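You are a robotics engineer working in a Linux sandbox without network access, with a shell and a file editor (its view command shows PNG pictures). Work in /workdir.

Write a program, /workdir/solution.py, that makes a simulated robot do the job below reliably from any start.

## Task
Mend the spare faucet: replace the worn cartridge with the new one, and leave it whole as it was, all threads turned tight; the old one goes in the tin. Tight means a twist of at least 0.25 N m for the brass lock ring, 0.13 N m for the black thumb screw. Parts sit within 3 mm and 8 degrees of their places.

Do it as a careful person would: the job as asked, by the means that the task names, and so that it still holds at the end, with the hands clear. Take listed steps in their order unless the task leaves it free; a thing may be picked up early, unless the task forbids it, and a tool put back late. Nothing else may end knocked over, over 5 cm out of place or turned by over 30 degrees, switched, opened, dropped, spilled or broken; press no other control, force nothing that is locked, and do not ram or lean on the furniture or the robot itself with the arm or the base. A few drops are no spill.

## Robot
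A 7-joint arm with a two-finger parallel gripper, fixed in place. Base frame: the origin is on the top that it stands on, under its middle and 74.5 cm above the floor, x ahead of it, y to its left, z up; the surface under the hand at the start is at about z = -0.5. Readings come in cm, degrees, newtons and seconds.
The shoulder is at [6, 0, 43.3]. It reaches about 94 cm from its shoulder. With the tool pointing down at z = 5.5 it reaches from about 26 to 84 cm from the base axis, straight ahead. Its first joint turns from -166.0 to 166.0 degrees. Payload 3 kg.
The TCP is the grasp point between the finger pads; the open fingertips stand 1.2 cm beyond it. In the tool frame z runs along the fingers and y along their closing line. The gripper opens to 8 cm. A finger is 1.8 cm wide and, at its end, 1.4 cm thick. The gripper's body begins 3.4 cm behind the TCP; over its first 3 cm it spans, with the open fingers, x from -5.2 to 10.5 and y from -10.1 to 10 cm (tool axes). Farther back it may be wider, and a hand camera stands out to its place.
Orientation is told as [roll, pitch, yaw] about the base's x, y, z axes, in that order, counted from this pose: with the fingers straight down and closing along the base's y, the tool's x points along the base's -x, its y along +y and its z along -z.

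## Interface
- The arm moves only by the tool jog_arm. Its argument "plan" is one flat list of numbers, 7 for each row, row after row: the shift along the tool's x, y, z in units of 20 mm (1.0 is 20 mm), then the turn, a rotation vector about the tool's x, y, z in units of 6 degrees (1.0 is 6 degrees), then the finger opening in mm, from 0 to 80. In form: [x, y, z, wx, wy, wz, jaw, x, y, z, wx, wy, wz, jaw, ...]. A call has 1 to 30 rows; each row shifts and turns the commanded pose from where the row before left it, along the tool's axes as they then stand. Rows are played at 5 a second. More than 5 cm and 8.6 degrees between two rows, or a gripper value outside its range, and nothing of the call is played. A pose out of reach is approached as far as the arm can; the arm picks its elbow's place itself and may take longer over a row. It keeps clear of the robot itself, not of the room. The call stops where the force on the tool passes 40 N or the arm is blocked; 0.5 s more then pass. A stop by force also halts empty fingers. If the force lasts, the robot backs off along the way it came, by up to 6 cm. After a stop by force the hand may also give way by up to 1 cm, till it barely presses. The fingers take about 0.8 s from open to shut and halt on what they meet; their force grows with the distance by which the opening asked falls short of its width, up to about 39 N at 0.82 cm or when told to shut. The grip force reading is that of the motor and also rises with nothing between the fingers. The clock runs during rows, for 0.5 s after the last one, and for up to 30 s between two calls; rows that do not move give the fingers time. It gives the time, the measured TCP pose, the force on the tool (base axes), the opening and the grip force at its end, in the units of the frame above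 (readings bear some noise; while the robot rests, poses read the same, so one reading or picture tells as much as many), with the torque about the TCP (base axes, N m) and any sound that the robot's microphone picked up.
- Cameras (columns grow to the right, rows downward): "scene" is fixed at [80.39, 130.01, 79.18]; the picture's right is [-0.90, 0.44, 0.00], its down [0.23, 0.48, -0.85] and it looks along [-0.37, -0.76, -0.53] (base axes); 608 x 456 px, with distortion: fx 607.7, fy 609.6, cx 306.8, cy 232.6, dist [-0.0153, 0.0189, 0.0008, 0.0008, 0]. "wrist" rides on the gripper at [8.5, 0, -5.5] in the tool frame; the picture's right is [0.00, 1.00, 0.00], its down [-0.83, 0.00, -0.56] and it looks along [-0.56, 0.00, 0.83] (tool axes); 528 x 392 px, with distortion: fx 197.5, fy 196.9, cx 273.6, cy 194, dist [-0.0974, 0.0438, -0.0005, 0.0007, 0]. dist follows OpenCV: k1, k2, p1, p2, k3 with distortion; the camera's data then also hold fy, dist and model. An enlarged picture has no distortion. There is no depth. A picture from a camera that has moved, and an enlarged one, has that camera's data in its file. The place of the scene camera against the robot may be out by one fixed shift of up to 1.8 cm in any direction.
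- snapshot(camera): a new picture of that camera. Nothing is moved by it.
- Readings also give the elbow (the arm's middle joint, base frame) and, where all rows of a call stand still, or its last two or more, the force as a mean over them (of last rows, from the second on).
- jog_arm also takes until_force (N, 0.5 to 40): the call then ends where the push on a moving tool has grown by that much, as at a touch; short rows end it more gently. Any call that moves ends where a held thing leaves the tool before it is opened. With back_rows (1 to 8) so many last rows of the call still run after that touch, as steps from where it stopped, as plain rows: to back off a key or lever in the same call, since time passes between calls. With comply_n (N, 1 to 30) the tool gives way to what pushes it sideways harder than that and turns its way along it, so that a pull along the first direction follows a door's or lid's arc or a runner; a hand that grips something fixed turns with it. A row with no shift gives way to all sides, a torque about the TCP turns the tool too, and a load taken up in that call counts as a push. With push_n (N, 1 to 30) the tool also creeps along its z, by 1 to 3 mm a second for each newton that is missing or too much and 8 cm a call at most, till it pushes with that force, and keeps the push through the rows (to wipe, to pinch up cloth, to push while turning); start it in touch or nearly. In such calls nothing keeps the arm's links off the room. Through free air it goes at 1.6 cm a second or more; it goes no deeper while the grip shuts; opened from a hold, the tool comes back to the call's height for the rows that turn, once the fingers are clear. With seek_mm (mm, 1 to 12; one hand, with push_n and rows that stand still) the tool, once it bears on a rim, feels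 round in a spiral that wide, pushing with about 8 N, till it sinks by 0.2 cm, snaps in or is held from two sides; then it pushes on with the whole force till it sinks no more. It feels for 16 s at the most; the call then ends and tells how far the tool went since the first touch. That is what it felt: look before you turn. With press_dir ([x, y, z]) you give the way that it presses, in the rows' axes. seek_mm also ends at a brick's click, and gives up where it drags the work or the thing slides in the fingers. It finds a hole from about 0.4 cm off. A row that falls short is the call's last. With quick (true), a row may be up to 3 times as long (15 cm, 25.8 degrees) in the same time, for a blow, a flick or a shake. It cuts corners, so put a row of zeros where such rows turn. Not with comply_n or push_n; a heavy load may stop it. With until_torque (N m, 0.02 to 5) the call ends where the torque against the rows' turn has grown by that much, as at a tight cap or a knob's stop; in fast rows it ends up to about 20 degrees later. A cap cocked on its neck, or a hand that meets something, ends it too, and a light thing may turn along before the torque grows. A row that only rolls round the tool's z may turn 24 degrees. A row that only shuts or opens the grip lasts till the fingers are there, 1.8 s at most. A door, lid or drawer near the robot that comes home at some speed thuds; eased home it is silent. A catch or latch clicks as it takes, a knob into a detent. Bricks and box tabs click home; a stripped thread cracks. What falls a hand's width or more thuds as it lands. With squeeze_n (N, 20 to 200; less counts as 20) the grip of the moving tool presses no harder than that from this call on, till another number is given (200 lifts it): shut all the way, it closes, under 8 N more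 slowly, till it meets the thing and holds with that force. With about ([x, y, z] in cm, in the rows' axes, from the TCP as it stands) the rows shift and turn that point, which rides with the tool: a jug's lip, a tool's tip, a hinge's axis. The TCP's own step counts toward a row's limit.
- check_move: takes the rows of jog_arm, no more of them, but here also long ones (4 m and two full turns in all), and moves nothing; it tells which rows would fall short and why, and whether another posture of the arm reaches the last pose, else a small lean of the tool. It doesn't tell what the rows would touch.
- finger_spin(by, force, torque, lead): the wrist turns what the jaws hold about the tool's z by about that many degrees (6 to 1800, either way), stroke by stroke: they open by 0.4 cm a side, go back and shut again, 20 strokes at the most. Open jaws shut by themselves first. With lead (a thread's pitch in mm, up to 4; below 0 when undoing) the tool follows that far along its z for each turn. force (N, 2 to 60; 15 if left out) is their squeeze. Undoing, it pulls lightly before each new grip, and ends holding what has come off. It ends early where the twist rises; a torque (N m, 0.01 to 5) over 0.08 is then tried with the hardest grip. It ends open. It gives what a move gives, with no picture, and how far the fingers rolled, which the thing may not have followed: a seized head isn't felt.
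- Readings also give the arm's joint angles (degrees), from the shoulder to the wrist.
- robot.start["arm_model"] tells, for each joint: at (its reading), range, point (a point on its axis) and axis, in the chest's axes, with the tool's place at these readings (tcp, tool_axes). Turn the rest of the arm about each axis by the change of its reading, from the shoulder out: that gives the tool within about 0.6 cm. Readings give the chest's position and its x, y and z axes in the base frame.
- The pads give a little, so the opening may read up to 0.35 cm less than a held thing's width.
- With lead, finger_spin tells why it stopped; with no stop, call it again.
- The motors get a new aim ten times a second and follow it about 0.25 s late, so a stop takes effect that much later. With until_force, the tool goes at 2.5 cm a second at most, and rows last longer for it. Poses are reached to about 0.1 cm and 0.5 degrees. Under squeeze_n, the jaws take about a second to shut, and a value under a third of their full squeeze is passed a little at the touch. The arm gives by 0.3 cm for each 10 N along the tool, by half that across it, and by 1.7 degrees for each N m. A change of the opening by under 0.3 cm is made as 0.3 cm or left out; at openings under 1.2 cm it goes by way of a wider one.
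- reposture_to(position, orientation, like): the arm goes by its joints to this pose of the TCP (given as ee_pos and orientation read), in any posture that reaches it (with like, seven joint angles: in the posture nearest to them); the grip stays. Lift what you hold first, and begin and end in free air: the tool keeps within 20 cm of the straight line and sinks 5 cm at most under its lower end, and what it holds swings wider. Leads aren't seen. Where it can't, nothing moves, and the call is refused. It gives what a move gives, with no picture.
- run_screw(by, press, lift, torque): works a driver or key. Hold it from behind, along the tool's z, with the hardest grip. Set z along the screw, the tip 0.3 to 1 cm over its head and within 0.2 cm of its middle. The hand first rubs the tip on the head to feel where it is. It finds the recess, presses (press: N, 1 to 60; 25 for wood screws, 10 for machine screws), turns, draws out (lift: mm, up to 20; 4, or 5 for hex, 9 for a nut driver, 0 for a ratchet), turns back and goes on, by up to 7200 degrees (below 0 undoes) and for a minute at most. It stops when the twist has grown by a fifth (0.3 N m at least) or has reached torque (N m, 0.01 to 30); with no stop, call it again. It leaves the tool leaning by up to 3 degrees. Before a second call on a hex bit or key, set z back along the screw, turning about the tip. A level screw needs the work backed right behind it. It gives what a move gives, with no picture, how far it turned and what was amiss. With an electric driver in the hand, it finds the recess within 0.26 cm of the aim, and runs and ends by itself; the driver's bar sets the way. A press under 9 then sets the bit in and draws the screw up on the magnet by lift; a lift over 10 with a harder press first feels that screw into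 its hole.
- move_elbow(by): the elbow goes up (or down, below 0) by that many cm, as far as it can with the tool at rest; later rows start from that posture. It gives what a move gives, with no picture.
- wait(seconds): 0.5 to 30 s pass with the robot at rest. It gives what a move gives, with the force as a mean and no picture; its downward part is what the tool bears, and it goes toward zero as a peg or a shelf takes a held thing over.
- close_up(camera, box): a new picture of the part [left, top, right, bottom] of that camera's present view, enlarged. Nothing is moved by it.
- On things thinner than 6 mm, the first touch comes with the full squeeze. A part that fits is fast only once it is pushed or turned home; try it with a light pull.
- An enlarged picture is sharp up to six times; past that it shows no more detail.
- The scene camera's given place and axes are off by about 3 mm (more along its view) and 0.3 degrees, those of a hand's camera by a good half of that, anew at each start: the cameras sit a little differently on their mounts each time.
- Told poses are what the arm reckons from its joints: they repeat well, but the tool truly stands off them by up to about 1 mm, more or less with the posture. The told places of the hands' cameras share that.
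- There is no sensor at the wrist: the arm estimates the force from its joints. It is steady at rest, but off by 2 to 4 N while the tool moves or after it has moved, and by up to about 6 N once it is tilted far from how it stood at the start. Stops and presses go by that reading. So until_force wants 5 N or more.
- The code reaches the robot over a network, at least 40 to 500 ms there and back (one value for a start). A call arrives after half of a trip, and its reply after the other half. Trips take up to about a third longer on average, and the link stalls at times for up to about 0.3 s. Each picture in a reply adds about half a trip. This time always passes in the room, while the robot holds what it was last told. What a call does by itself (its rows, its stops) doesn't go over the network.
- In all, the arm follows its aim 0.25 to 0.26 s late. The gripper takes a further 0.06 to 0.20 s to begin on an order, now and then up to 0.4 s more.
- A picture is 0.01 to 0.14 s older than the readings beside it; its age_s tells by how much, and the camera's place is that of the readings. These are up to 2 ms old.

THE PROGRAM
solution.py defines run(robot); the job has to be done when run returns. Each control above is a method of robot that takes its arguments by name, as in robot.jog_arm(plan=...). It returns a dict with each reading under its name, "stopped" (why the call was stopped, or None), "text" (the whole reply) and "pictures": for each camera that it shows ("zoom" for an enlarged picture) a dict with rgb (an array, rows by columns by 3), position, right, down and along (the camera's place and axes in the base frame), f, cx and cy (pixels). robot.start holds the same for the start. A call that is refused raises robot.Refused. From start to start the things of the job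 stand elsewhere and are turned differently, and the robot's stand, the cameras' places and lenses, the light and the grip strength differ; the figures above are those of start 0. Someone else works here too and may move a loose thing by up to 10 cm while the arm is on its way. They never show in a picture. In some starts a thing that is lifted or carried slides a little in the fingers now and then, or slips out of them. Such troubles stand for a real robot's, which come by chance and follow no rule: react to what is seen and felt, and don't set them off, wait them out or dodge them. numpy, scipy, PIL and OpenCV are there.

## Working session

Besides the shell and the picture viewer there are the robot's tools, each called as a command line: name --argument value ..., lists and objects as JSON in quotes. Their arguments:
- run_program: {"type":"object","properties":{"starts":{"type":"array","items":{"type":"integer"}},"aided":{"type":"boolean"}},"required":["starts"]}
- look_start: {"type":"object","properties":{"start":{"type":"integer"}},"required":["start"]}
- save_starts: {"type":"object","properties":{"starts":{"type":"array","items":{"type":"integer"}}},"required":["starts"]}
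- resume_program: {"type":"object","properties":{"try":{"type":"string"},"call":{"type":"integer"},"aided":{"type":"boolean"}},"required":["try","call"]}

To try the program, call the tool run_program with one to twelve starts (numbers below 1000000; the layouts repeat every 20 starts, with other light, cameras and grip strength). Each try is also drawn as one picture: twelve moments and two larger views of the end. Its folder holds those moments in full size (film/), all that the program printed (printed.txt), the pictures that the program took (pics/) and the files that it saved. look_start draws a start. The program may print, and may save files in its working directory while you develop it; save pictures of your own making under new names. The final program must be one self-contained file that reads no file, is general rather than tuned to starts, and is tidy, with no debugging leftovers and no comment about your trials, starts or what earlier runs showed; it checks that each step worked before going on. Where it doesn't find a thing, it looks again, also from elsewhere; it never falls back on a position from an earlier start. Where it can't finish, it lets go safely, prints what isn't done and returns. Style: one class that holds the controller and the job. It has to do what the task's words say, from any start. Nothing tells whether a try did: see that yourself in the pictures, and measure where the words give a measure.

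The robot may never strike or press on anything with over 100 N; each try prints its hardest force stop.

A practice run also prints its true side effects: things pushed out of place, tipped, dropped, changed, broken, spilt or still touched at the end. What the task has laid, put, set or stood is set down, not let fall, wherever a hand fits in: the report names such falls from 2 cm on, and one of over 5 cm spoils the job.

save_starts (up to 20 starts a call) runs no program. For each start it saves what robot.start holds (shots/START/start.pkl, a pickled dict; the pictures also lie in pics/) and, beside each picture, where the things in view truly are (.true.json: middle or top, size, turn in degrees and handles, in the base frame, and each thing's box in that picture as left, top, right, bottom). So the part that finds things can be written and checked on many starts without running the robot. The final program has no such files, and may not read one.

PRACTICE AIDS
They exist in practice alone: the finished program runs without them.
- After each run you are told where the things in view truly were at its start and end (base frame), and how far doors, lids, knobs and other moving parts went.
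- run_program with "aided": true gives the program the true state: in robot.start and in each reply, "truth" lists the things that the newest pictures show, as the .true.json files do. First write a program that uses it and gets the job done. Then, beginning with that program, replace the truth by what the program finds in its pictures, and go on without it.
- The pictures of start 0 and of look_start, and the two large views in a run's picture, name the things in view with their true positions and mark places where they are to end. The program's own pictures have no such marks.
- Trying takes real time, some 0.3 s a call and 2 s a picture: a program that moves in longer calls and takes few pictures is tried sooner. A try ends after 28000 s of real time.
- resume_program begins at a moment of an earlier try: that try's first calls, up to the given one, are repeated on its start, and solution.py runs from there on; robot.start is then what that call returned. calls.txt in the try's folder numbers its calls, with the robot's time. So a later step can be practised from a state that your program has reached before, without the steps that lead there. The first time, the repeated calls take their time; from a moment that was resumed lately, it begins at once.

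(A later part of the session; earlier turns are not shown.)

```bash
cd /workdir && ls && ls dev runs | head -100 && wc -l dev/main.py && sed -n 1,420p dev/main.py
```

```text
dev
m1.png
m2.png
mont.py
pics
runs
shots
solution.py
start0
dev:
base.py
bev.py
cal.pkl
cal.py
core.py
core0.py
dims.py
e1.py
e2.py
e3.py
ed.py
fk.py
harness.py
lay.py
main.py
main_030.py
mk.py
off.py
show.py
t1.py
t10.py
t2.py
t3.py
t4.pkl
t4.py
t5.py
t6.py
t7.py
t8.py
t9.py
v1.py
v2.py
x1.py
x2.py
x3.py
x4.py
x5.py

runs:
002_start1
003_start1
004_start1
005_start1
006_start1
007_start1
008_start1
009_start1
010_start1
011_start1
012_start1
013_start1
014_start1
015_start1
016_start1
017_start0
018_start0
019_start12
019_start2
019_start5
019_start9
020_start10
020_start11
020_start13
020_start14
020_start16
020_start19
020_start2
020_start3
020_start4
020_start6
020_start7
020_start8
021_start10
022_start10
025_start14
025_start20
025_start32
026_start20
027_start20
028_start14
028_start20
028_start21
028_start22
028_start23
028_start24
028_start25
028_start26
028_start27
028_start28
028_start29
028_start30
029_start23
029_start24
029_start25
029_start28
029_start29
029_start31
029_start32
029_start33
1180 dev/main.py
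"""Mends the spare faucet: strips it, puts the worn cartridge in the tin and rebuilds it round the new one.

Lengths are in cm and angles in degrees; poses are 4 x 4 matrices. Things are modelled as convex solids,
which are matched to the edges and colours of wrist pictures and kept clear of in moves.
"""
from contextlib import suppress
from itertools import product
from types import SimpleNamespace

import cv2
import numpy as np
from numpy.linalg import inv, norm
from scipy import ndimage
from scipy.spatial.transform import Rotation

# Kinds of marks on a solid: two kinds of edge, then the colours of faces.
CREASE, OUTLINE, PLAIN, BLACK, WHITE, BRASS, BLUE, RED, CHROME, GREEN = range(10)

# Per part, at the nominal size: what carries it and how high; how far above that seat it first meets
# its counterpart, and how far above it is clear; its width and the height of the fingertips in a grip;
# the turns between equal grips and between equal seats; the fingertips' opening, height and force in
# a press on its top.
PARTS = {name: SimpleNamespace(**dict(zip(
    ('carrier', 'seat', 'entry', 'clear', 'width', 'tips', 'grips', 'seats', 'straddle', 'top', 'push'), row)))
    for name, row in {
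        'worn': ('faucet', 6.20, 3.3, 5.1, 0.94, 5.50, 90, 90, 2.8, 4.08, 26),
        'new': ('faucet', 6.20, 3.3, 5.1, 0.94, 5.50, 90, 90, 2.8, 4.08, 26),
        'ring': ('faucet', 9.14, 1.3, 5.4, 4.48, 0.40, 10, 20, 2.8, 1.72, 8),
        'dome': ('faucet', 8.94, 2.0, 5.6, 5.11, 0.55, 10, 20, 2.4, 2.81, 26),
        'lever': ('faucet', 11.93, 1.5, 2.7, 3.62, 0.40, 360, 360, 2.8, 2.02, 10),
        'screw': ('lever', 0.73, 1.3, 2.7, 1.99, 1.50, 20, 20, 0.6, 2.38, 8)}.items()}

# Per thread: its pitch and its length in turns; the twist that counts as tight and the twist not to pass.
THREADS = {'ring': SimpleNamespace(pitch=0.15, turns=3.2, tight=0.3, ample=0.42),
           'screw': SimpleNamespace(pitch=0.07, turns=4.3, tight=0.15, ample=0.35)}
FASTENERS = {'lever': 'screw', 'ring': 'ring'}
RUNNING_TWIST = 0.3  # N m; much more would turn the whole faucet

TIP = 1.2           # from the TCP to the fingertips
PLAY = 1.3          # how much wider than a part the fingers open
TIN_RIM = 2.7
TIN_FLOOR = 0.4
GOOD_MATCH = 0.33
SHOULDER = np.array([6.0, 0.0])
FINGERS_DOWN = np.diag([-1.0, 1.0, -1.0, 1.0])
GRID = np.stack(np.meshgrid(np.arange(-40, 100, 0.5), np.arange(-100, 100, 0.5)), -1)


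# ---------------------------------------------------------------- poses

def shift(x=0.0, y=0.0, z=0.0):
    pose = np.eye(4)
    pose[:3, 3] = x, y, z
    return pose


def turn(x=0.0, y=0.0, z=0.0):
    pose = np.eye(4)
    pose[:3, :3] = cv2.Rodrigues(np.radians([x, y, z]))[0]
    return pose


def nudge(by):
    return shift(*by[:3]) @ turn(*by[3:6])


def scaling(factor):
    return np.diag([factor, factor, factor, 1.0])


def apply(pose, points):
    return points @ np.swapaxes(pose[..., :3, :3], -1, -2) + pose[..., None, :3, 3]


def unit(vectors):
    return vectors / np.maximum(norm(vectors, axis=-1, keepdims=True), 1e-9)


def rotvec(pose):
    return Rotation.from_matrix(pose[:3, :3]).as_rotvec(degrees=True)


def heading(pose):
    return np.degrees(np.arctan2(pose[1, 0] - pose[0, 1], pose[0, 0] + pose[1, 1]))


def spacing(first, second):
    """Horizontal distance between two poses."""
    return norm(first[:2, 3] - second[:2, 3])


def radius(pose):
    return norm(pose[:2, 3] - SHOULDER)


def within_radii(pose, least, most):
    """The pose, shifted toward or away from the shoulder until it lies between two radii."""
    return shift(*unit(pose[:2, 3] - SHOULDER) * (np.clip(radius(pose), least, most) - radius(pose))) @ pose


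def easy_heading(pose):
    """The tool's heading at which the last joint is in the middle of its range."""
    x, y = pose[:2, 3] - SHOULDER
    return np.degrees(np.arctan2(y, x)) + 45


def wrist_turn(pose):
    return (heading(pose @ FINGERS_DOWN) - easy_heading(pose) + 180) % 360 - 180


def over(pose, height, wrist):
    """A tool pose with the fingers down, at some height over a pose."""
    place = shift(*pose[:2, 3], pose[2, 3] + height)
    return place @ turn(z=easy_heading(place) + wrist) @ FINGERS_DOWN


def between(start, goal, step, angle=8.0):
    """Tool poses along a straight line, turning the way round that the wrist allows."""
    first, last = (easy_heading(pose) + wrist_turn(pose) for pose in (start, goal))
    lean = rotvec(inv(start) @ turn(z=first - last) @ goal)
    way = goal[:3, 3] - start[:3, 3]
    count = int(max(norm(way) / step, (norm(lean) + abs(last - first)) / angle)) + 1
    poses = []
    for share in np.arange(1, count + 1) / count:
        poses.append(turn(z=share * (last - first)) @ start @ turn(*share * lean))
        poses[-1][:3, 3] = start[:3, 3] + share * way
    return poses


# ---------------------------------------------------------------- solids

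def loft(lower, upper, side=PLAIN, cap=PLAIN):
    """The convex solid between two outlines: its face planes, and marks on its edges and coloured faces.

    A mark is a row of position, direction, the normals of the faces on either side, and kind.
    """
    lower, upper = np.array(lower, float), np.array(upper, float)
    along = np.roll(lower, -1, 0) - lower
    walls = unit(np.cross(along, upper - lower))
    axis = np.tile(unit(np.cross(along[0], along[1])), (len(walls), 1))
    marks = []

    def strew(starts, ends, lefts, rights, kind, pitch):
        for start, end, left, right in zip(starts, ends, lefts, rights):
            count = max(1, round(norm(end - start) / pitch))
            for share in (np.arange(count) + 0.5) / count:
                marks.append([*(start + share * (end - start)), *unit(end - start), *left, *right, kind])

    for rim, facing in ((lower, -axis), (upper, axis)):
        strew(rim, np.roll(rim, -1, 0), walls, facing, CREASE, 0.3)
    strew(lower, upper, walls, np.roll(walls, 1, 0), CREASE if len(walls) == 4 else OUTLINE, 0.3)
    few = slice(None, None, 1 if len(walls) == 4 else 2)
    if side != PLAIN:
        feet, heads = ((rim + np.roll(rim, -1, 0))[few] / 2 for rim in (lower, upper))
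        strew(feet, heads, walls[few], walls[few], side, 0.6)
    if cap != PLAIN:
        inner = 0.8 * upper[few] + 0.2 * upper.mean(0)
        strew(inner, np.roll(inner, -1, 0), axis, axis, cap, 0.6)
    normals = np.vstack([walls, -axis[0], axis[0]])
    offsets = (normals * np.vstack([lower, lower[0], upper[0]])).sum(1)
    return SimpleNamespace(normals=normals, offsets=offsets, marks=np.array(marks))


def rod(z0, z1, r0, r1=None, **colours):
    angles = np.linspace(0, 2 * np.pi, max(12, round(20 * r0)), endpoint=False)
    return loft(*([(r * np.cos(a), r * np.sin(a), z) for a in angles] for z, r in ((z0, r0), (z1, r1 or r0))),
                **colours)


def box(x0, x1, y0, y1, z0, z1, rise=0.0, **colours):
    return loft(*([(x0, y0, z), (x1, y0, z + rise), (x1, y1, z + rise), (x0, y1, z)] for z in (z0, z1)), **colours)


def moved(solids, pose):
    """Solids carried to a pose, which may also scale them."""
    size = norm(pose[:3, 0])
    rotation = pose[:3, :3].T / size
    carried = []
    for solid in solids:
        normals = solid.normals @ rotation
        directions = (solid.marks[:, 3:12].reshape(-1, 3) @ rotation).reshape(-1, 9)
        carried.append(SimpleNamespace(normals=normals, offsets=solid.offsets * size + normals @ pose[:3, 3],
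                                       marks=np.c_[apply(pose, solid.marks[:, :3]), directions, solid.marks[:, 12]]))
    return carried


def skin(solids, stride=1):
    return np.vstack([solid.marks[::stride, :3] for solid in solids])


def distance(points, solids):
    """A lower bound of the distance from each set of points to the solids."""
    return np.min([(points @ solid.normals.T - solid.offsets).max(-1).min(-1) for solid in solids], 0)


def faucet_solids(scale):
    """The shapes of the faucet and its parts, each standing on its origin; spout and handle point along x."""
    def cartridge(foot, shell):
        return [rod(0.64, 1.92, 1.65, side=foot), rod(1.92, 4.14, 1.65, side=shell, cap=shell),
                rod(4.14, 5.49, 1.15, side=shell, cap=shell), box(-0.46, 0.46, -0.46, 0.46, 5.49, 7.21, side=BRASS),
                rod(7.01, 7.21, 0.225)]

    shapes = {
        'faucet': [box(-5.2, 5.2, -5.71, 5.71, 0, 1.28, cap=BLACK), rod(1.28, 1.6, 2.83), rod(1.6, 8.96, 2.57),
                   rod(8.96, 10.07, 1.87, side=BRASS), box(2.2, 11.22, -1.24, 1.24, 4.85, 5.1, 1.55, cap=CHROME)],
        'worn': cartridge(BRASS, BRASS),
        'new': cartridge(BLUE, WHITE),
        'ring': [rod(0, 1.82, 2.16, side=BRASS, cap=BRASS), rod(1.3, 1.82, 1.22)],
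        'dome': [rod(0, 2.03, 2.57), rod(2.03, 2.84, 2.57, 1.62, side=CHROME), rod(2.3, 2.84, 1.29)],
        'lever': [rod(0.06, 1.87, 1.81), rod(1.87, 2.02, 1.81, 1.71, cap=CHROME),
                  box(1.5, 8.3, -0.91, 0.91, 1.43, 1.82, 0.77, cap=CHROME),
                  box(7.23, 7.81, 0.16, 0.74, 2.28, 2.48, 0.065, cap=BLUE),
                  box(7.23, 7.81, -0.74, -0.16, 2.28, 2.48, 0.065, cap=RED)],
        'screw': [rod(0, 1.33, 0.2), rod(1.33, 2.15, 1.04, side=BLACK), rod(2.15, 2.33, 1.04, 0.9, cap=BLACK)]}
    return {name: moved(solids, scaling(scale)) for name, solids in shapes.items()}


def lying(name, scale):
    """The pose of a cartridge or of the screw on its side, centred on the origin."""
    middle, height = (1.8, 1.03) if name == 'screw' else (3.0, 1.65)
    return shift(-middle * scale, 0, height * scale) @ turn(y=90)


def resting_poses(name, scale):
    """The ways in which a thing can stand or lie on a level top, every 30 degrees, centred on the origin."""
    faces = {'faucet': [(shift(), 360)],
             'ring': [(shift(), 30)],
             'dome': [(shift(), 30)],
             'lever': [(shift(-3), 360), (shift(-3, 0, 0.65) @ turn(y=21), 360)],
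             'screw': [(lying(name, scale), 360)],
             'new': [(shift(), 90), (lying(name, scale), 360)]}
    return [turn(z=yaw) @ face for face, period in faces.get(name, faces['new']) for yaw in range(0, period, 30)]


def top_grasps(name, scale):
    """Tool poses for gripping a part from its top, in its own frame, their costs and the part's width there."""
    part = PARTS[name]
    goals, costs = [], []
    for lean in (0, 10, -10, 20, -20, 30, -30, 38, -38, 45, -45, 52, -52):
        tips = part.tips * scale + (0.2 if name == 'screw' else 0.9) * abs(np.sin(np.radians(lean)))
        for skew in (0, 25, -25) if name == 'lever' else (0,):
            for yaw in range(skew, 360 + skew, part.grips):
                goals.append(shift(z=tips) @ turn(z=yaw) @ turn(y=lean) @ shift(z=TIP) @ FINGERS_DOWN)
                costs.append(abs(lean) / 5 + abs(skew) / 8)
    return goals, costs, part.width * scale


def spare_grasps(name, scale):
    """The same for just shifting a part: the lever by its handle, anything that lies on its side by its body."""
    hold, width = {'lever': (shift(5 * scale, 0, 2.4), 1.82),
                   'screw': (shift(-0.6, 0, 1.8 * scale) @ turn(y=-90), 1.99)}.get(
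        name, (shift(-0.3, 0, 2.8 * scale) @ turn(y=-90), 3.3))
    leans = (0, 15, -15, 30, -30, 40, -40)
    goals = [hold @ turn(z=yaw) @ turn(y=lean) @ FINGERS_DOWN for yaw in (0, 180) for lean in leans]
    return goals, np.abs(2 * leans) / 5, width * scale


PALM = [box(-3.2, 3.2, -10.2, 10.2, -16, -3.4), box(-5.3, 0, -2.5, 2.5, -11, -4.2), box(0, 10, -1, 1, -11, -6),
        *moved([box(-1.3, 1.3, -2.2, 2.2, -3, 0)], shift(8.5, 0, -5.5) @ turn(y=-34)), box(-5, 5, -5, 5, -33, -10)]
PALM_IN_VIEW = [box(-2, 2, -10.2, 10.2, -11, -3.65)]
FINGER = [box(-0.9, 0.9, 0, 1.4, -1, TIP), box(-1, 1, 0.6, 3, -3.4, -1)]
STAND = [box(-21, 14.7, -14.7, 21.2, -2, 10.2), box(-10, 15, -10, 10, 10, 52)]


def finger_solids(opening):
    return moved(FINGER, shift(y=opening / 2)) + moved(FINGER, turn(z=180) @ shift(y=opening / 2))


# ---------------------------------------------------------------- pictures

def camera_pose(picture):
    return np.vstack([np.transpose([picture[key] for key in ('right', 'down', 'along', 'position')]), [0, 0, 0, 1]])


def colour_maps(rgb):
    hue, saturation, value = cv2.split(cv2.cvtColor(rgb, cv2.COLOR_RGB2HSV))
    green = (hue > 85) & (hue < 185) & (saturation > 0.08) & (value > 0.06)
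    if green.any():
        green &= saturation > 0.45 * np.percentile(saturation[green], 75)
    maps = np.zeros((GREEN + 1, *hue.shape), bool)
    maps[BLACK] = (value < 0.45) & (saturation * value < 0.08) & ~green
    maps[WHITE] = (value > 0.2) & (saturation < 0.3) & ~green
    maps[BRASS] = (hue > 15) & (hue < 80) & (saturation > 0.3)
    maps[BLUE] = (hue > 190) & (hue < 240) & (saturation > 0.35)
    maps[RED] = ((hue > 335) | (hue < 18)) & (saturation > 0.3) & (saturation * value > 0.08)
    maps[CHROME], maps[GREEN] = ~green, green
    return maps


def edge_strength(slopes, across):
    """How clearly, from 0 to 1, the picture changes in the given directions and not along them."""
    x, y = across[..., :1], across[..., 1:]
    strength = norm(slopes[0] * x + slopes[1] * y, axis=-1) - 1.5 * norm(slopes[1] * x - slopes[0] * y, axis=-1)
    return np.maximum(strength, 0) / (np.maximum(strength, 0) + 0.012)


def edge_distances(slopes):
    """For eight directions, the distance from each pixel to the nearest edge across that direction."""
    rows, columns = np.indices(slopes[0].shape[:2], np.float32)
    maps = []
    for angle in np.arange(8) * np.pi / 8:
        x, y = across = np.float32([np.cos(angle), np.sin(angle)])
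        strength = edge_strength(slopes, across)
        beside = np.maximum(cv2.remap(strength, columns + x, rows + y, cv2.INTER_LINEAR),
                            cv2.remap(strength, columns - x, rows - y, cv2.INTER_LINEAR))
        maps.append(cv2.distanceTransform(np.uint8((strength < beside) | (strength < 0.4)), cv2.DIST_L2, 3))
    return np.array(maps)


def tint_of(grey_pixels):
    grey = np.median(np.float32(grey_pixels).reshape(-1, 3), 0) + 1
    return grey / grey.mean()


def study(picture, mount_error, tint):
    """An undistorted picture as a view: its camera, edges and colours."""
    rgb = cv2.GaussianBlur(np.float32(picture['rgb']) / 255, (0, 0), 0.9)
    slopes = [cv2.Sobel(np.sqrt(rgb + 0.03), cv2.CV_32F, *order) / 8 for order in ((1, 0), (0, 1))]
    return SimpleNamespace(camera=camera_pose(picture) @ mount_error, focal=picture['f'],
                           centre=np.array([picture['cx'], picture['cy']]), size=np.array(rgb.shape[1::-1]),
                           slopes=slopes, distances=edge_distances(slopes),
                           colours=colour_maps(np.minimum(rgb / tint, 1 / tint.max())))


def project(view, points):
    return points[..., :2] / np.maximum(points[..., 2:], 0.1) * view.focal + view.centre


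def pixel_indices(view, points):
    """Rows and columns of points in the camera's frame, and which of them lie within the picture."""
    pixels = project(view, points).round().astype(int)
    within = ((pixels >= 0) & (pixels < view.size)).all(-1)
    return pixels[..., 1] * within, pixels[..., 0] * within, within


def hidden(points, eye, solids):
    """Which points the solids hide from the eye."""
    found = np.zeros(len(points), bool)
    for solid in solids:
        outside = points @ solid.normals.T - solid.offsets + 0.03
        leaving = (eye - points) @ solid.normals.T
        crossing = -outside / np.where(leaving == 0, 1e-9, leaving)
        found |= np.where(leaving < 0, crossing, 0).max(1) < np.where(leaving >= 0, crossing, 1).min(1)
    return found


def visible(view, solids, pose, screens=(), stride=1):
    """The marks of a shape that face the camera and are hidden neither by itself nor by the screens."""
    eye = (inv(pose) @ view.camera)[:3, 3]
    marks = np.vstack([solid.marks for solid in solids])
    left, right = (((eye - marks[:, :3]) * marks[:, i:i + 3]).sum(1) > 0 for i in (6, 9))
    marks = marks[np.where(marks[:, 12] == OUTLINE, left ^ right, left | right)][::stride]
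    marks = marks[~hidden(marks[:, :3], eye, solids)]
    return marks[~hidden(apply(pose, marks[:, :3]), view.camera[:3, 3], screens)]


def trace(view, pose, marks):
    """Pixels of marks, the directions across their edges, and which lie within the picture."""
    seen = inv(view.camera) @ pose
    pixels = project(view, apply(seen, marks[:, :3]))
    along = unit(project(view, apply(seen, marks[:, :3] + 0.01 * marks[:, 3:6])) - pixels)
    return pixels, along[:, ::-1] * [1, -1], ((pixels > 2) & (pixels < view.size - 3)).all(1)


def nearest_edges(view, pixels, across, spread):
    """How far across each mark the likeliest edge lies, and how well it fits."""
    steps = np.arange(-2.5 * spread - 2, 2.5 * spread + 2, 0.5)
    probes = np.float32(pixels[:, None] + steps[:, None] * across[:, None])
    slopes = [cv2.remap(slope, probes, None, cv2.INTER_CUBIC) for slope in view.slopes]
    strength = edge_strength(slopes, across[:, None])
    weights = strength * (strength == ndimage.maximum_filter1d(strength, 5)) * np.exp(-0.5 * (steps / spread) ** 2)
    return weights ** 3 @ steps / ((weights ** 3).sum(1) + 1e-9), weights.max(1)


def rough_match(view, poses, marks):
    """Quick scores of many poses of a shape."""
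    kinds = marks[:, 12].astype(int)
    across = trace(view, poses[0], marks)[1]
    ways = np.round(np.arctan2(across[:, 1], across[:, 0]) * 8 / np.pi).astype(int) % 8
    rows, columns, within = pixel_indices(view, apply(inv(view.camera) @ poses, marks[:, :3]))

    def mean(values, chosen):
        return np.where(within, values, 0.4)[:, chosen].sum(1) / max(chosen.sum(), 1)

    edges = mean(np.exp(-view.distances[ways, rows, columns] ** 2 / 18), kinds <= OUTLINE)
    return edges * (0.3 + 0.7 * mean(view.colours[kinds, rows, columns], kinds > OUTLINE))


def match(view, pose, marks):
    """How well, from 0 to 1, the edges and colours of a view agree with a shape at a pose."""
    kinds = marks[:, 12].astype(int)
    pixels, across, within = trace(view, pose, marks)
    edge, face = within & (kinds <= OUTLINE), within & (kinds > OUTLINE)
    if edge.sum() < 15 or not face.any() or within.mean() < 0.5:
        return 0.0
    columns, rows = pixels[face].round().astype(int).T
    weights = nearest_edges(view, pixels[edge], across[edge], 1.5)[1]
    return weights.sum() / (len(weights) + 5) * (0.3 + 0.7 * view.colours[kinds[face], rows, columns].mean())


def polish(sights, place, found, slack, spreads):
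    """Improve the parameters of the pose place(view, parameters) by drawing marks onto edges in some views."""
    for spread in spreads:
        rows, gaps = [np.diag(1 / slack)], [-found / slack]
        for view, marks in sights:
            pixels, across, within = trace(view, place(view, found), marks)
            edge = within & (marks[:, 12] <= OUTLINE)
            if edge.any():
                offsets, weights = nearest_edges(view, pixels[edge], across[edge], spread)
                weights = np.sqrt(weights) / (1.5 * spread)
                poses = inv(view.camera) @ [place(view, found + step) for step in 1e-4 * np.eye(len(slack))]
                motion = project(view, apply(poses, marks[edge, :3])) - pixels[edge]
                rows.append(((motion * across[edge]).sum(-1) * 1e4 * weights).T)
                gaps.append(offsets * weights)
        found = found + np.linalg.lstsq(np.vstack(rows), np.concatenate(gaps), rcond=None)[0]
    return found


def locate(view, solids, guesses, scatter, screens, pivot=None):
    """The best score and pose of a shape near some guesses.
```

```bash
cd /workdir && sed -n 420,800p dev/main.py
```

```text
    """The best score and pose of a shape near some guesses.

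    scatter tells how far it may be shifted along and turned about the axes of the pivot; without a
    pivot, these are the base's axes through the shape's middle.
    """
    scatter = np.maximum(scatter, 1e-3)
    draws = np.random.default_rng(0).uniform(-1, 1, (4000, 6)) * scatter
    draws[0] = 0
    nudges = np.array([nudge(draw) for draw in draws])
    points = skin(solids)
    found = []
    for guess in guesses:
        outer = shift(*apply(guess, points).mean(0)) if pivot is None else pivot
        inner = inv(outer) @ guess
        marks = visible(view, solids, guess, stride=len(points) // 700 + 1)
        scores = rough_match(view, outer @ nudges @ inner, marks)
        found += [(scores[i], outer, draws[i], inner) for i in np.argsort(-scores)[:24 // len(guesses) + 3]]
    for count, spreads in ((24, (5, 4, 3, 2, 1.5)), (3, (2, 1.5, 1.5, 1.5))):
        best, found = sorted(found, key=lambda entry: -entry[0])[:count], []
        for _, outer, by, inner in best:
            marks = visible(view, solids, outer @ nudge(by) @ inner, screens)
            by = polish([(view, marks)], lambda _, by: outer @ nudge(by) @ inner, by, scatter / 2, spreads)
            exposure = min(1.4 * len(marks) / len(visible(view, solids, outer @ nudge(by) @ inner)), 1)
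            found.append((exposure * match(view, outer @ nudge(by) @ inner, marks), outer, by, inner))
    score, outer, by, inner = max(found, key=lambda entry: entry[0])
    return score, outer @ nudge(by) @ inner


def chart(view, colour, height, screens):
    """A map of the grid at some height: 1 where the view shows a colour, -1 another, 0 nothing."""
    points = np.insert(GRID.reshape(-1, 2), 2, height, 1)
    rows, columns, shown = pixel_indices(view, apply(inv(view.camera), points))
    shown[shown] = ~hidden(points[shown], view.camera[:3, 3], screens)
    return (shown * (2 * view.colours[colour, rows, columns] - 1)).reshape(GRID.shape[:2])


def cell(pose):
    """The row and column of the grid under a pose."""
    return tuple(np.int32((pose[:2, 3] - GRID[0, 0]) / (GRID[1, 1] - GRID[0, 0]))[::-1])


def patches(mask):
    """The grid points of each connected patch of a map, largest first, without specks and threads."""
    labels, count = ndimage.label(ndimage.binary_opening(mask, np.ones((2, 2))))
    return sorted((GRID[labels == label + 1] for label in range(count)), key=len, reverse=True)


def rectangle(points, height):
    """The pose, with x along the short side, and the half sizes of the least rectangle round some points."""
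    centre, sizes, angle = cv2.minAreaRect(np.float32(points))
    return shift(*centre, height) @ turn(z=angle + 90 * (sizes[0] > sizes[1])), np.sort(sizes) / 2


def inside(points, frame, half_sizes):
    """Which level points lie in a rectangle."""
    return (abs((points - frame[:2, 3]) @ frame[:2, :2]) < half_sizes).all(-1)


class FaucetMender:
    """The arm's controller, its knowledge of where things are, and the job."""

    def __init__(self, robot):
        self.robot = robot
        self.troubles = RuntimeError, LookupError, robot.Refused
        self.setbacks, self.dice = 0, np.random.default_rng(0)
        self.state = self.tool = None
        self.read(robot.start)
        self.aim, self.opening = self.tool, 8.0
        self.lens = robot.start['pictures']['wrist']
        self.mount, self.mount_error = inv(self.tool) @ camera_pose(self.lens), np.eye(4)
        self.view, self.tints = None, []
        self.floor, self.scale, self.solids = 0.4, 1.0, faucet_solids(1.0)
        self.furniture = list(STAND)
        self.board = self.board_size = self.tin_size = None
        # Each thing's carrier and its pose on that; chains of carriers end in 'room', 'hand' or 'lost'.
        self.places = {name: (part.carrier, shift(z=part.seat)) for name, part in PARTS.items() if name != 'new'}
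        self.places['faucet'] = self.places['new'] = 'lost', np.eye(4)
        self.threaded = set(THREADS)

    # ------------------------------------------------------------ where things are

    def chain(self, name):
        """A thing and all that carry it."""
        return [name, *self.chain(self.places[name][0])] if name in self.places else [name]

    def pose(self, name):
        if name not in self.places:
            return self.tool if name == 'hand' else np.eye(4)
        carrier, relative = self.places[name]
        return self.pose(carrier) @ relative

    def note(self, name, carrier, pose=None):
        self.places[name] = carrier, inv(self.pose(carrier)) @ (self.pose(name) if pose is None else pose)

    def held(self):
        return next((name for name, (carrier, _) in self.places.items() if carrier == 'hand'), None)

    def seat(self, name):
        return self.pose(PARTS[name].carrier) @ shift(z=PARTS[name].seat * self.scale)

    def height(self, name):
        """How far a part stands above its seat."""
        return self.pose(name)[2, 3] - self.seat(name)[2, 3]

    def shape(self, name, without=()):
        """The solids of a thing and of what it carries, in its own frame."""
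        solids = list(self.solids.get(name, []))
        for load, (carrier, relative) in self.places.items():
            if carrier == name and load not in without:
                solids += moved(self.shape(load, without), relative)
        return solids

    def in_tin(self, point):
        return 'tin' in self.places and inside(point, self.pose('tin'), self.tin_size - 1)

    # ------------------------------------------------------------ moving

    def read(self, reply):
        self.state = reply
        self.tool = shift(*reply['ee_pos'])
        self.tool[:3, :3] = Rotation.from_euler('xyz', reply['orientation'], degrees=True).as_matrix()
        self.tool = self.tool @ FINGERS_DOWN

    def rows(self, poses):
        steps = [inv(start) @ goal for start, goal in zip([self.aim, *poses], poses)]
        return [float(value) for step in steps for value in (*step[:3, 3] / 2, *rotvec(step) / 6, 10 * self.opening)]

    def play(self, poses, **options):
        """Lead the commanded pose through some poses; False where a touch or twist ends the move early."""
        for first in range(0, len(poses), 30):
            chunk = poses[first:first + 30]
            self.read(self.robot.jog_arm(plan=self.rows(chunk), **options))
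            reason = self.state['stopped'] or ('out of reach' if 'out of reach' in self.state['text'] else '')
            if "row's line" in reason:
                way = unit((chunk[-1] - self.aim)[:3, 3])
                self.aim = shift(*way * (way @ (self.tool - self.aim)[:3, 3])) @ self.aim
                return False
            self.aim = self.tool if reason or 'seek_mm' in options else chunk[-1]
            if self.held() and ('left the tool' in reason or self.state['width'] < 0.5):
                self.note(self.held(), 'lost')
                raise RuntimeError('a part slipped out of the fingers')
            if 'torque grew' in reason:
                return False
            if reason and 'seek_mm' not in options:
                raise RuntimeError(reason)
        return True

    def go(self, goal, speed=10.0, force=None):
        return self.play(between(self.aim, goal, speed / 5), **({'until_force': force} if force else {}))

    def steer(self, goal, speed, force):
        """Go to a goal, making up for how far the tool now stands off its commanded pose."""
        return self.go(goal @ inv(self.tool) @ self.aim, speed, force)

    def rise(self, by, speed=8.0, force=None):
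        return self.go(shift(z=by) @ self.aim, speed, force)

    def roll(self, angle, speed=75.0, **options):
        """Turn about the tool's axis; positive is clockwise from above."""
        count = int(np.ceil(5 * abs(angle) / speed))
        return self.play([self.aim @ turn(z=angle * (i + 1) / count) for i in range(count)], **options)

    def fingers(self, opening, squeeze=200):
        self.opening = min(opening, 8.0)
        self.play([self.aim], squeeze_n=squeeze)

    def clearance(self, poses, target=None):
        """The hand's least gap to anything, at each pose; the fingers and their load may touch the target."""
        loads = [solid.marks[:, :3] for solid in self.shape('hand')]
        front = finger_solids(self.opening or self.state['width'] + PLAY)
        front += [box(*np.c_[load.min(0), load.max(0)].ravel()) for load in loads]
        hand = skin(PALM + front, 4)
        things = [(skin(solids, 5), side) for solids, side in
                  ((self.shape('room'), PALM), (self.shape('room', [target]), front)) if solids]
        gaps = []
        for pose in poses:
            points = apply(pose, hand)
            gaps.append(min(distance(points, self.furniture),
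                            3 * (apply(pose, skin(PALM + front[:4]))[:, 2].min() - self.floor) + 0.5,
                            *(distance(apply(inv(pose), thing), side) for thing, side in things)))
        return np.array(gaps)

    def roomiest(self, poses, target):
        """The first of some tool poses that has ample room, or else the one with the most."""
        return poses[self.clearance(poses, target).clip(max=1).argmax()]

    def reachable(self, stops):
        poses = []
        for start, goal in zip([self.aim, *stops], stops):
            poses += between(start, goal, 30, 60)
        return 'fall short' not in self.robot.check_move(plan=self.rows(poses))['text']

    def route(self, goal, then):
        """The lowest clear way up, across and down to a goal, if the arm can follow it and go on from there."""
        ends = self.clearance([self.aim, goal]) - 0.2
        needs = min(1.0, ends[0]), min(1.8, *ends), min(1.0, ends[1])
        lowest = max(self.aim[2, 3], goal[2, 3])
        refusals = 0
        for height, slant in product(np.arange(lowest, max(lowest + 1, 30), 2), (0, 0.5, 1)):
            nearest = np.interp(height, [7, 12, 17], [25, 29, 31])
            stops = [within_radii(shift(*np.r_[slant * end[:2, 2] / end[2, 2], 1] * (height - end[2, 3])) @ end,
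                                  nearest, 78) for end in (self.aim, goal)] + [goal]
            if all(self.clearance(between(start, end, 1.5)).min() > need
                   for start, end, need in zip([self.aim, *stops], stops, needs)):
                if self.reachable([*stops, *then]):
                    return stops
                refusals += 1
                if refusals == 4:
                    break
        return None

    def centre_elbow(self):
        """Bring the elbow back where it has wandered sideways, in steps so small that the tool hardly stirs."""
        orientation = Rotation.from_matrix((self.aim @ FINGERS_DOWN)[:3, :3]).as_euler('xyz', degrees=True)
        for _ in range(5):
            joints = np.array(self.state['joint angles'])
            if abs(joints[2]) < 18 or self.clearance([self.aim])[0] < 1:
                break
            joints[:3] += np.clip(joints[2], -20, 20) * np.array([1, 0, -1])
            with suppress(self.robot.Refused):
                self.read(self.robot.reposture_to(position=self.aim[:3, 3].tolist(), orientation=orientation.tolist(),
                                                  like=joints.tolist()))

    def travel(self, goal, then=()):
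        """Go through free air to a goal; False, without a move, where there is no way."""
        stops = self.route(goal, then)
        if stops is None:
            return False
        self.play([*between(self.aim, stops[0], 2.5), stops[0], *between(*stops[:2], 2.5)])
        self.centre_elbow()
        if not self.go(goal, 2.5, 10):
            raise RuntimeError('something is in the way')
        drift = inv(self.aim) @ self.tool
        self.aim = self.aim @ nudge(0.25 * np.r_[drift[:3, 3], rotvec(drift)])
        return True

    def approach(self, goals, costs, lift, target=None):
        """Hover over the best of some tool poses that is clear and within reach; tell which it is."""
        usable = [i for i, goal in enumerate(goals)
                  if abs(wrist_turn(goal)) < 150 and goal[2, 2] < -0.55 and abs(goal[2, 1]) < 0.2]
        costs = {i: costs[i] + (wrist_turn(goals[i]) / 70) ** 2 + self.dice.uniform(0, self.setbacks) for i in usable}
        usable = sorted(usable, key=costs.get)[:500]
        gaps = dict(zip(usable, self.clearance([goals[i] for i in usable], target)))
        for i in sorted((i for i in usable if gaps[i] > 0.3), key=lambda i: costs[i] + 3 * max(0, 1.6 - gaps[i]))[:16]:
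            hovers = [shift(z=lift) @ goals[i]] + ([] if self.held() else [goals[i] @ shift(z=-lift)])
            if self.travel(self.roomiest(hovers, target), [shift(z=-0.5) @ goals[i]]):
                return i
        raise LookupError('no clear way within reach')

    # ------------------------------------------------------------ looking

    def look(self, points=None, margin=0.0):
        """Take a new wrist view, enlarged round some points or whole; the grey palm in it gives the light's tint."""
        size = np.array(self.lens['rgb'].shape[1::-1])
        middle = half = size / 2
        if points is not None:
            seen = apply(inv(self.tool @ self.mount), points)
            depths = np.maximum(seen[:, 2:], 3)
            rays = np.clip(seen[:, :2] / depths, -1.6, 1.6)
            bend = np.polyval([*self.lens['dist'][1::-1], 1], (rays ** 2).sum(1, keepdims=True))
            pixels = rays * bend * self.lens['f'] + [self.lens['cx'], self.lens['cy']]
            border = margin * self.lens['f'] / depths
            low, high = np.clip([(pixels - border).min(0), (pixels + border).max(0)], 0, size)
            half = size / 2 * max(*(high - low) / size, 1 / 6)
            middle = np.clip((low + high) / 2, half, size - half)
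        frame = [int(round(value)) for value in (*middle - half, *middle + half)]
        picture = self.robot.close_up(camera='wrist', box=frame)['pictures']['zoom']
        if points is None:
            self.tints.append(tint_of(picture['rgb'][-15:]))
        self.view = study(picture, self.mount_error, np.median(self.tints, 0))
        return self.view

    def screens(self, name=None):
        """The solids that may hide a thing."""
        hand = PALM_IN_VIEW + finger_solids(self.state['width']) + self.shape('hand', [name])
        return moved(hand, self.tool) + self.shape('room', [name, 'tin'])

    def see(self, name, scatter, guesses=None):
        """Look for a thing near its known pose or some guesses; note its pose if it is there."""
        guesses = guesses or [self.pose(name)]
        solids, carrier = self.shape(name), self.places[name][0]
        view = self.look(apply(np.array(guesses), skin(solids, 5)).reshape(-1, 3), 1 + scatter[0])
        score, pose = locate(view, solids, guesses, scatter, self.screens(name),
                             self.tool if carrier == 'hand' else None)
        if score > GOOD_MATCH:
            self.note(name, 'room' if carrier == 'lost' else carrier, pose)
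        return score > GOOD_MATCH

    def see_standing(self, name):
        """Look for a thing that should stand or lie where it was."""
        return self.see(name, [1.2, 1.2, 0.02, 0, 0, {'ring': 0, 'dome': 0, 'faucet': 12}.get(name, 25)])

    def see_held(self):
        """Measure how the held part sits in the fingers, where it may have slid."""
        name = self.held()
        spin = 12 if name == 'lever' else 1
        return self.see(name, [0.4, 0.05, 0.5, 1, 7, spin]) or self.see(name, [0.8, 0.1, 1, 2, 25, 2 * spin])

    def overviews(self, near):
        """Views from above, first of a place and then of the rest of the board."""
        local = np.clip((inv(self.board) @ near)[:2, 3], 9 - self.board_size, self.board_size - 9)
        for x, y in (local, (0, 0), (0, self.board_size[1] / 2), (0, -self.board_size[1] / 2)):
            for wrist in (0, -110, 110):
                if self.travel(over(within_radii(self.board @ shift(x, y), 38, 70), 27, wrist)):
                    yield self.look()

    def search(self, name):
        """Find a thing among the patches on the board that neither its colour nor known things explain."""
        self.note(name, 'lost')
        last = self.pose(name)
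        on_board = inside(GRID, self.board, self.board_size - 1.2)
        for view in self.overviews(last):
            if name in PARTS and spacing(last, self.seat(name)) < 3:
                perches = [shift(*self.seat(name)[:3, 3] + [0, 0, z]) @ turn(z=heading(last)) for z in range(4)]
                if self.see(name, [0.3, 0.3, 0.6, 10, 10, 20], perches):
                    return self.note(name, PARTS[name].carrier)
            green, red = (chart(view, colour, self.floor + 1, self.screens()) for colour in (GREEN, RED))
            odd = patches(on_board & (green < 0) & ~ndimage.binary_dilation(red >= 0, np.ones((3, 3))))
            odd = [patch for patch in odd if len(patch) > 5][:6]
            if name == 'faucet':
                odd = patches(on_board & (chart(view, BLACK, self.floor + 1, self.screens()) > 0))[:2]
            for patch in odd:
                x, y = middle = (patch.min(0) + patch.max(0)) / 2
                ground = shift(x, y, self.floor + TIN_FLOOR * self.in_tin(middle))
                span = np.clip(np.ptp(patch, axis=0).max() / 3, 1.5, 5)
                guesses = [ground @ rest for rest in resting_poses(name, self.scale)]
                if self.see(name, [span, span, 0.7 if name == 'faucet' and self.scale == 1 else 0.02, 0, 0, 16], guesses):
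                    return None
        raise RuntimeError(f'the {name} part is nowhere to be seen')

    def see_tin(self, view):
        """Find the tin as the large red patch on the board."""
        rim, foot = (chart(view, RED, self.floor + height, self.screens()) for height in (TIN_RIM, TIN_FLOOR))
        for patch in patches((rim > 0) & (foot >= 0) & inside(GRID, self.board, self.board_size + 6))[:1]:
            frame, half_sizes = rectangle(patch, self.floor)
            if 3.2 < half_sizes[0] and half_sizes[1] < 8:
                x, y = self.tin_size = half_sizes
                self.solids['tin'] = [box(-x, x, -y, y, 0, TIN_RIM)]
                self.note('tin', 'room', frame)
                return True
        return False

    def find_tin(self):
        if not any(map(self.see_tin, self.overviews(self.pose('tin') if 'tin' in self.places else self.board))):
            raise RuntimeError('the tin is nowhere to be seen')

    def first_views(self):
        """The scene camera's view, then the wrist camera's as the hand turns on the spot."""
        picture = self.robot.snapshot(camera='scene')['pictures']['scene']
        paleness = picture['rgb'].min(-1)
        yield study(picture, np.eye(4), tint_of(picture['rgb'][paleness >= np.percentile(paleness, 70)]))
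        for wrist in (-45, -135, 45, 135):
            self.centre_elbow()
            self.go(over(self.aim, 0, wrist))
            yield self.look()

    def find_board(self):
        """Find the green board, go to it level, as there may be shelves overhead, and chart it from above."""
        for view in self.first_views():
            found = patches(chart(view, GREEN, self.floor, self.screens()) > 0)
            if found and len(found[0]) > 1500:
                break
        else:
            raise RuntimeError('the board is nowhere to be seen')
        middle = within_radii(shift(*found[0].mean(0)), 42, 65)
        self.go(over(middle, max(self.aim[2, 3], 33), -90))
        votes = 0
        for wrist in (-135, -45, 45, 135):
            self.centre_elbow()
            self.go(over(middle, 38, wrist))
            votes += chart(self.look(), GREEN, self.floor, self.screens())
        self.board, self.board_size = rectangle((patches(votes > 0) or found)[0], self.floor)

    def calibrate(self):
        """Measure the faucet's pose and size, and the camera's error on its mount, from views all round."""
        sights, rows, eyes = [], [], []
        for height, wrist in ((28, 60), (20, 125), (20, 40), (20, -45), (20, -130), (28, -120)):
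            if not (self.travel(over(self.pose('faucet'), self.floor + height - self.pose('faucet')[2, 3], wrist))
                    and self.see('faucet', [1, 1, 1, 0.3, 0.3, 4])):
                raise RuntimeError('the faucet is not where it was')
            sights.append((self.view, visible(self.view, self.shape('faucet'), self.pose('faucet'),
```

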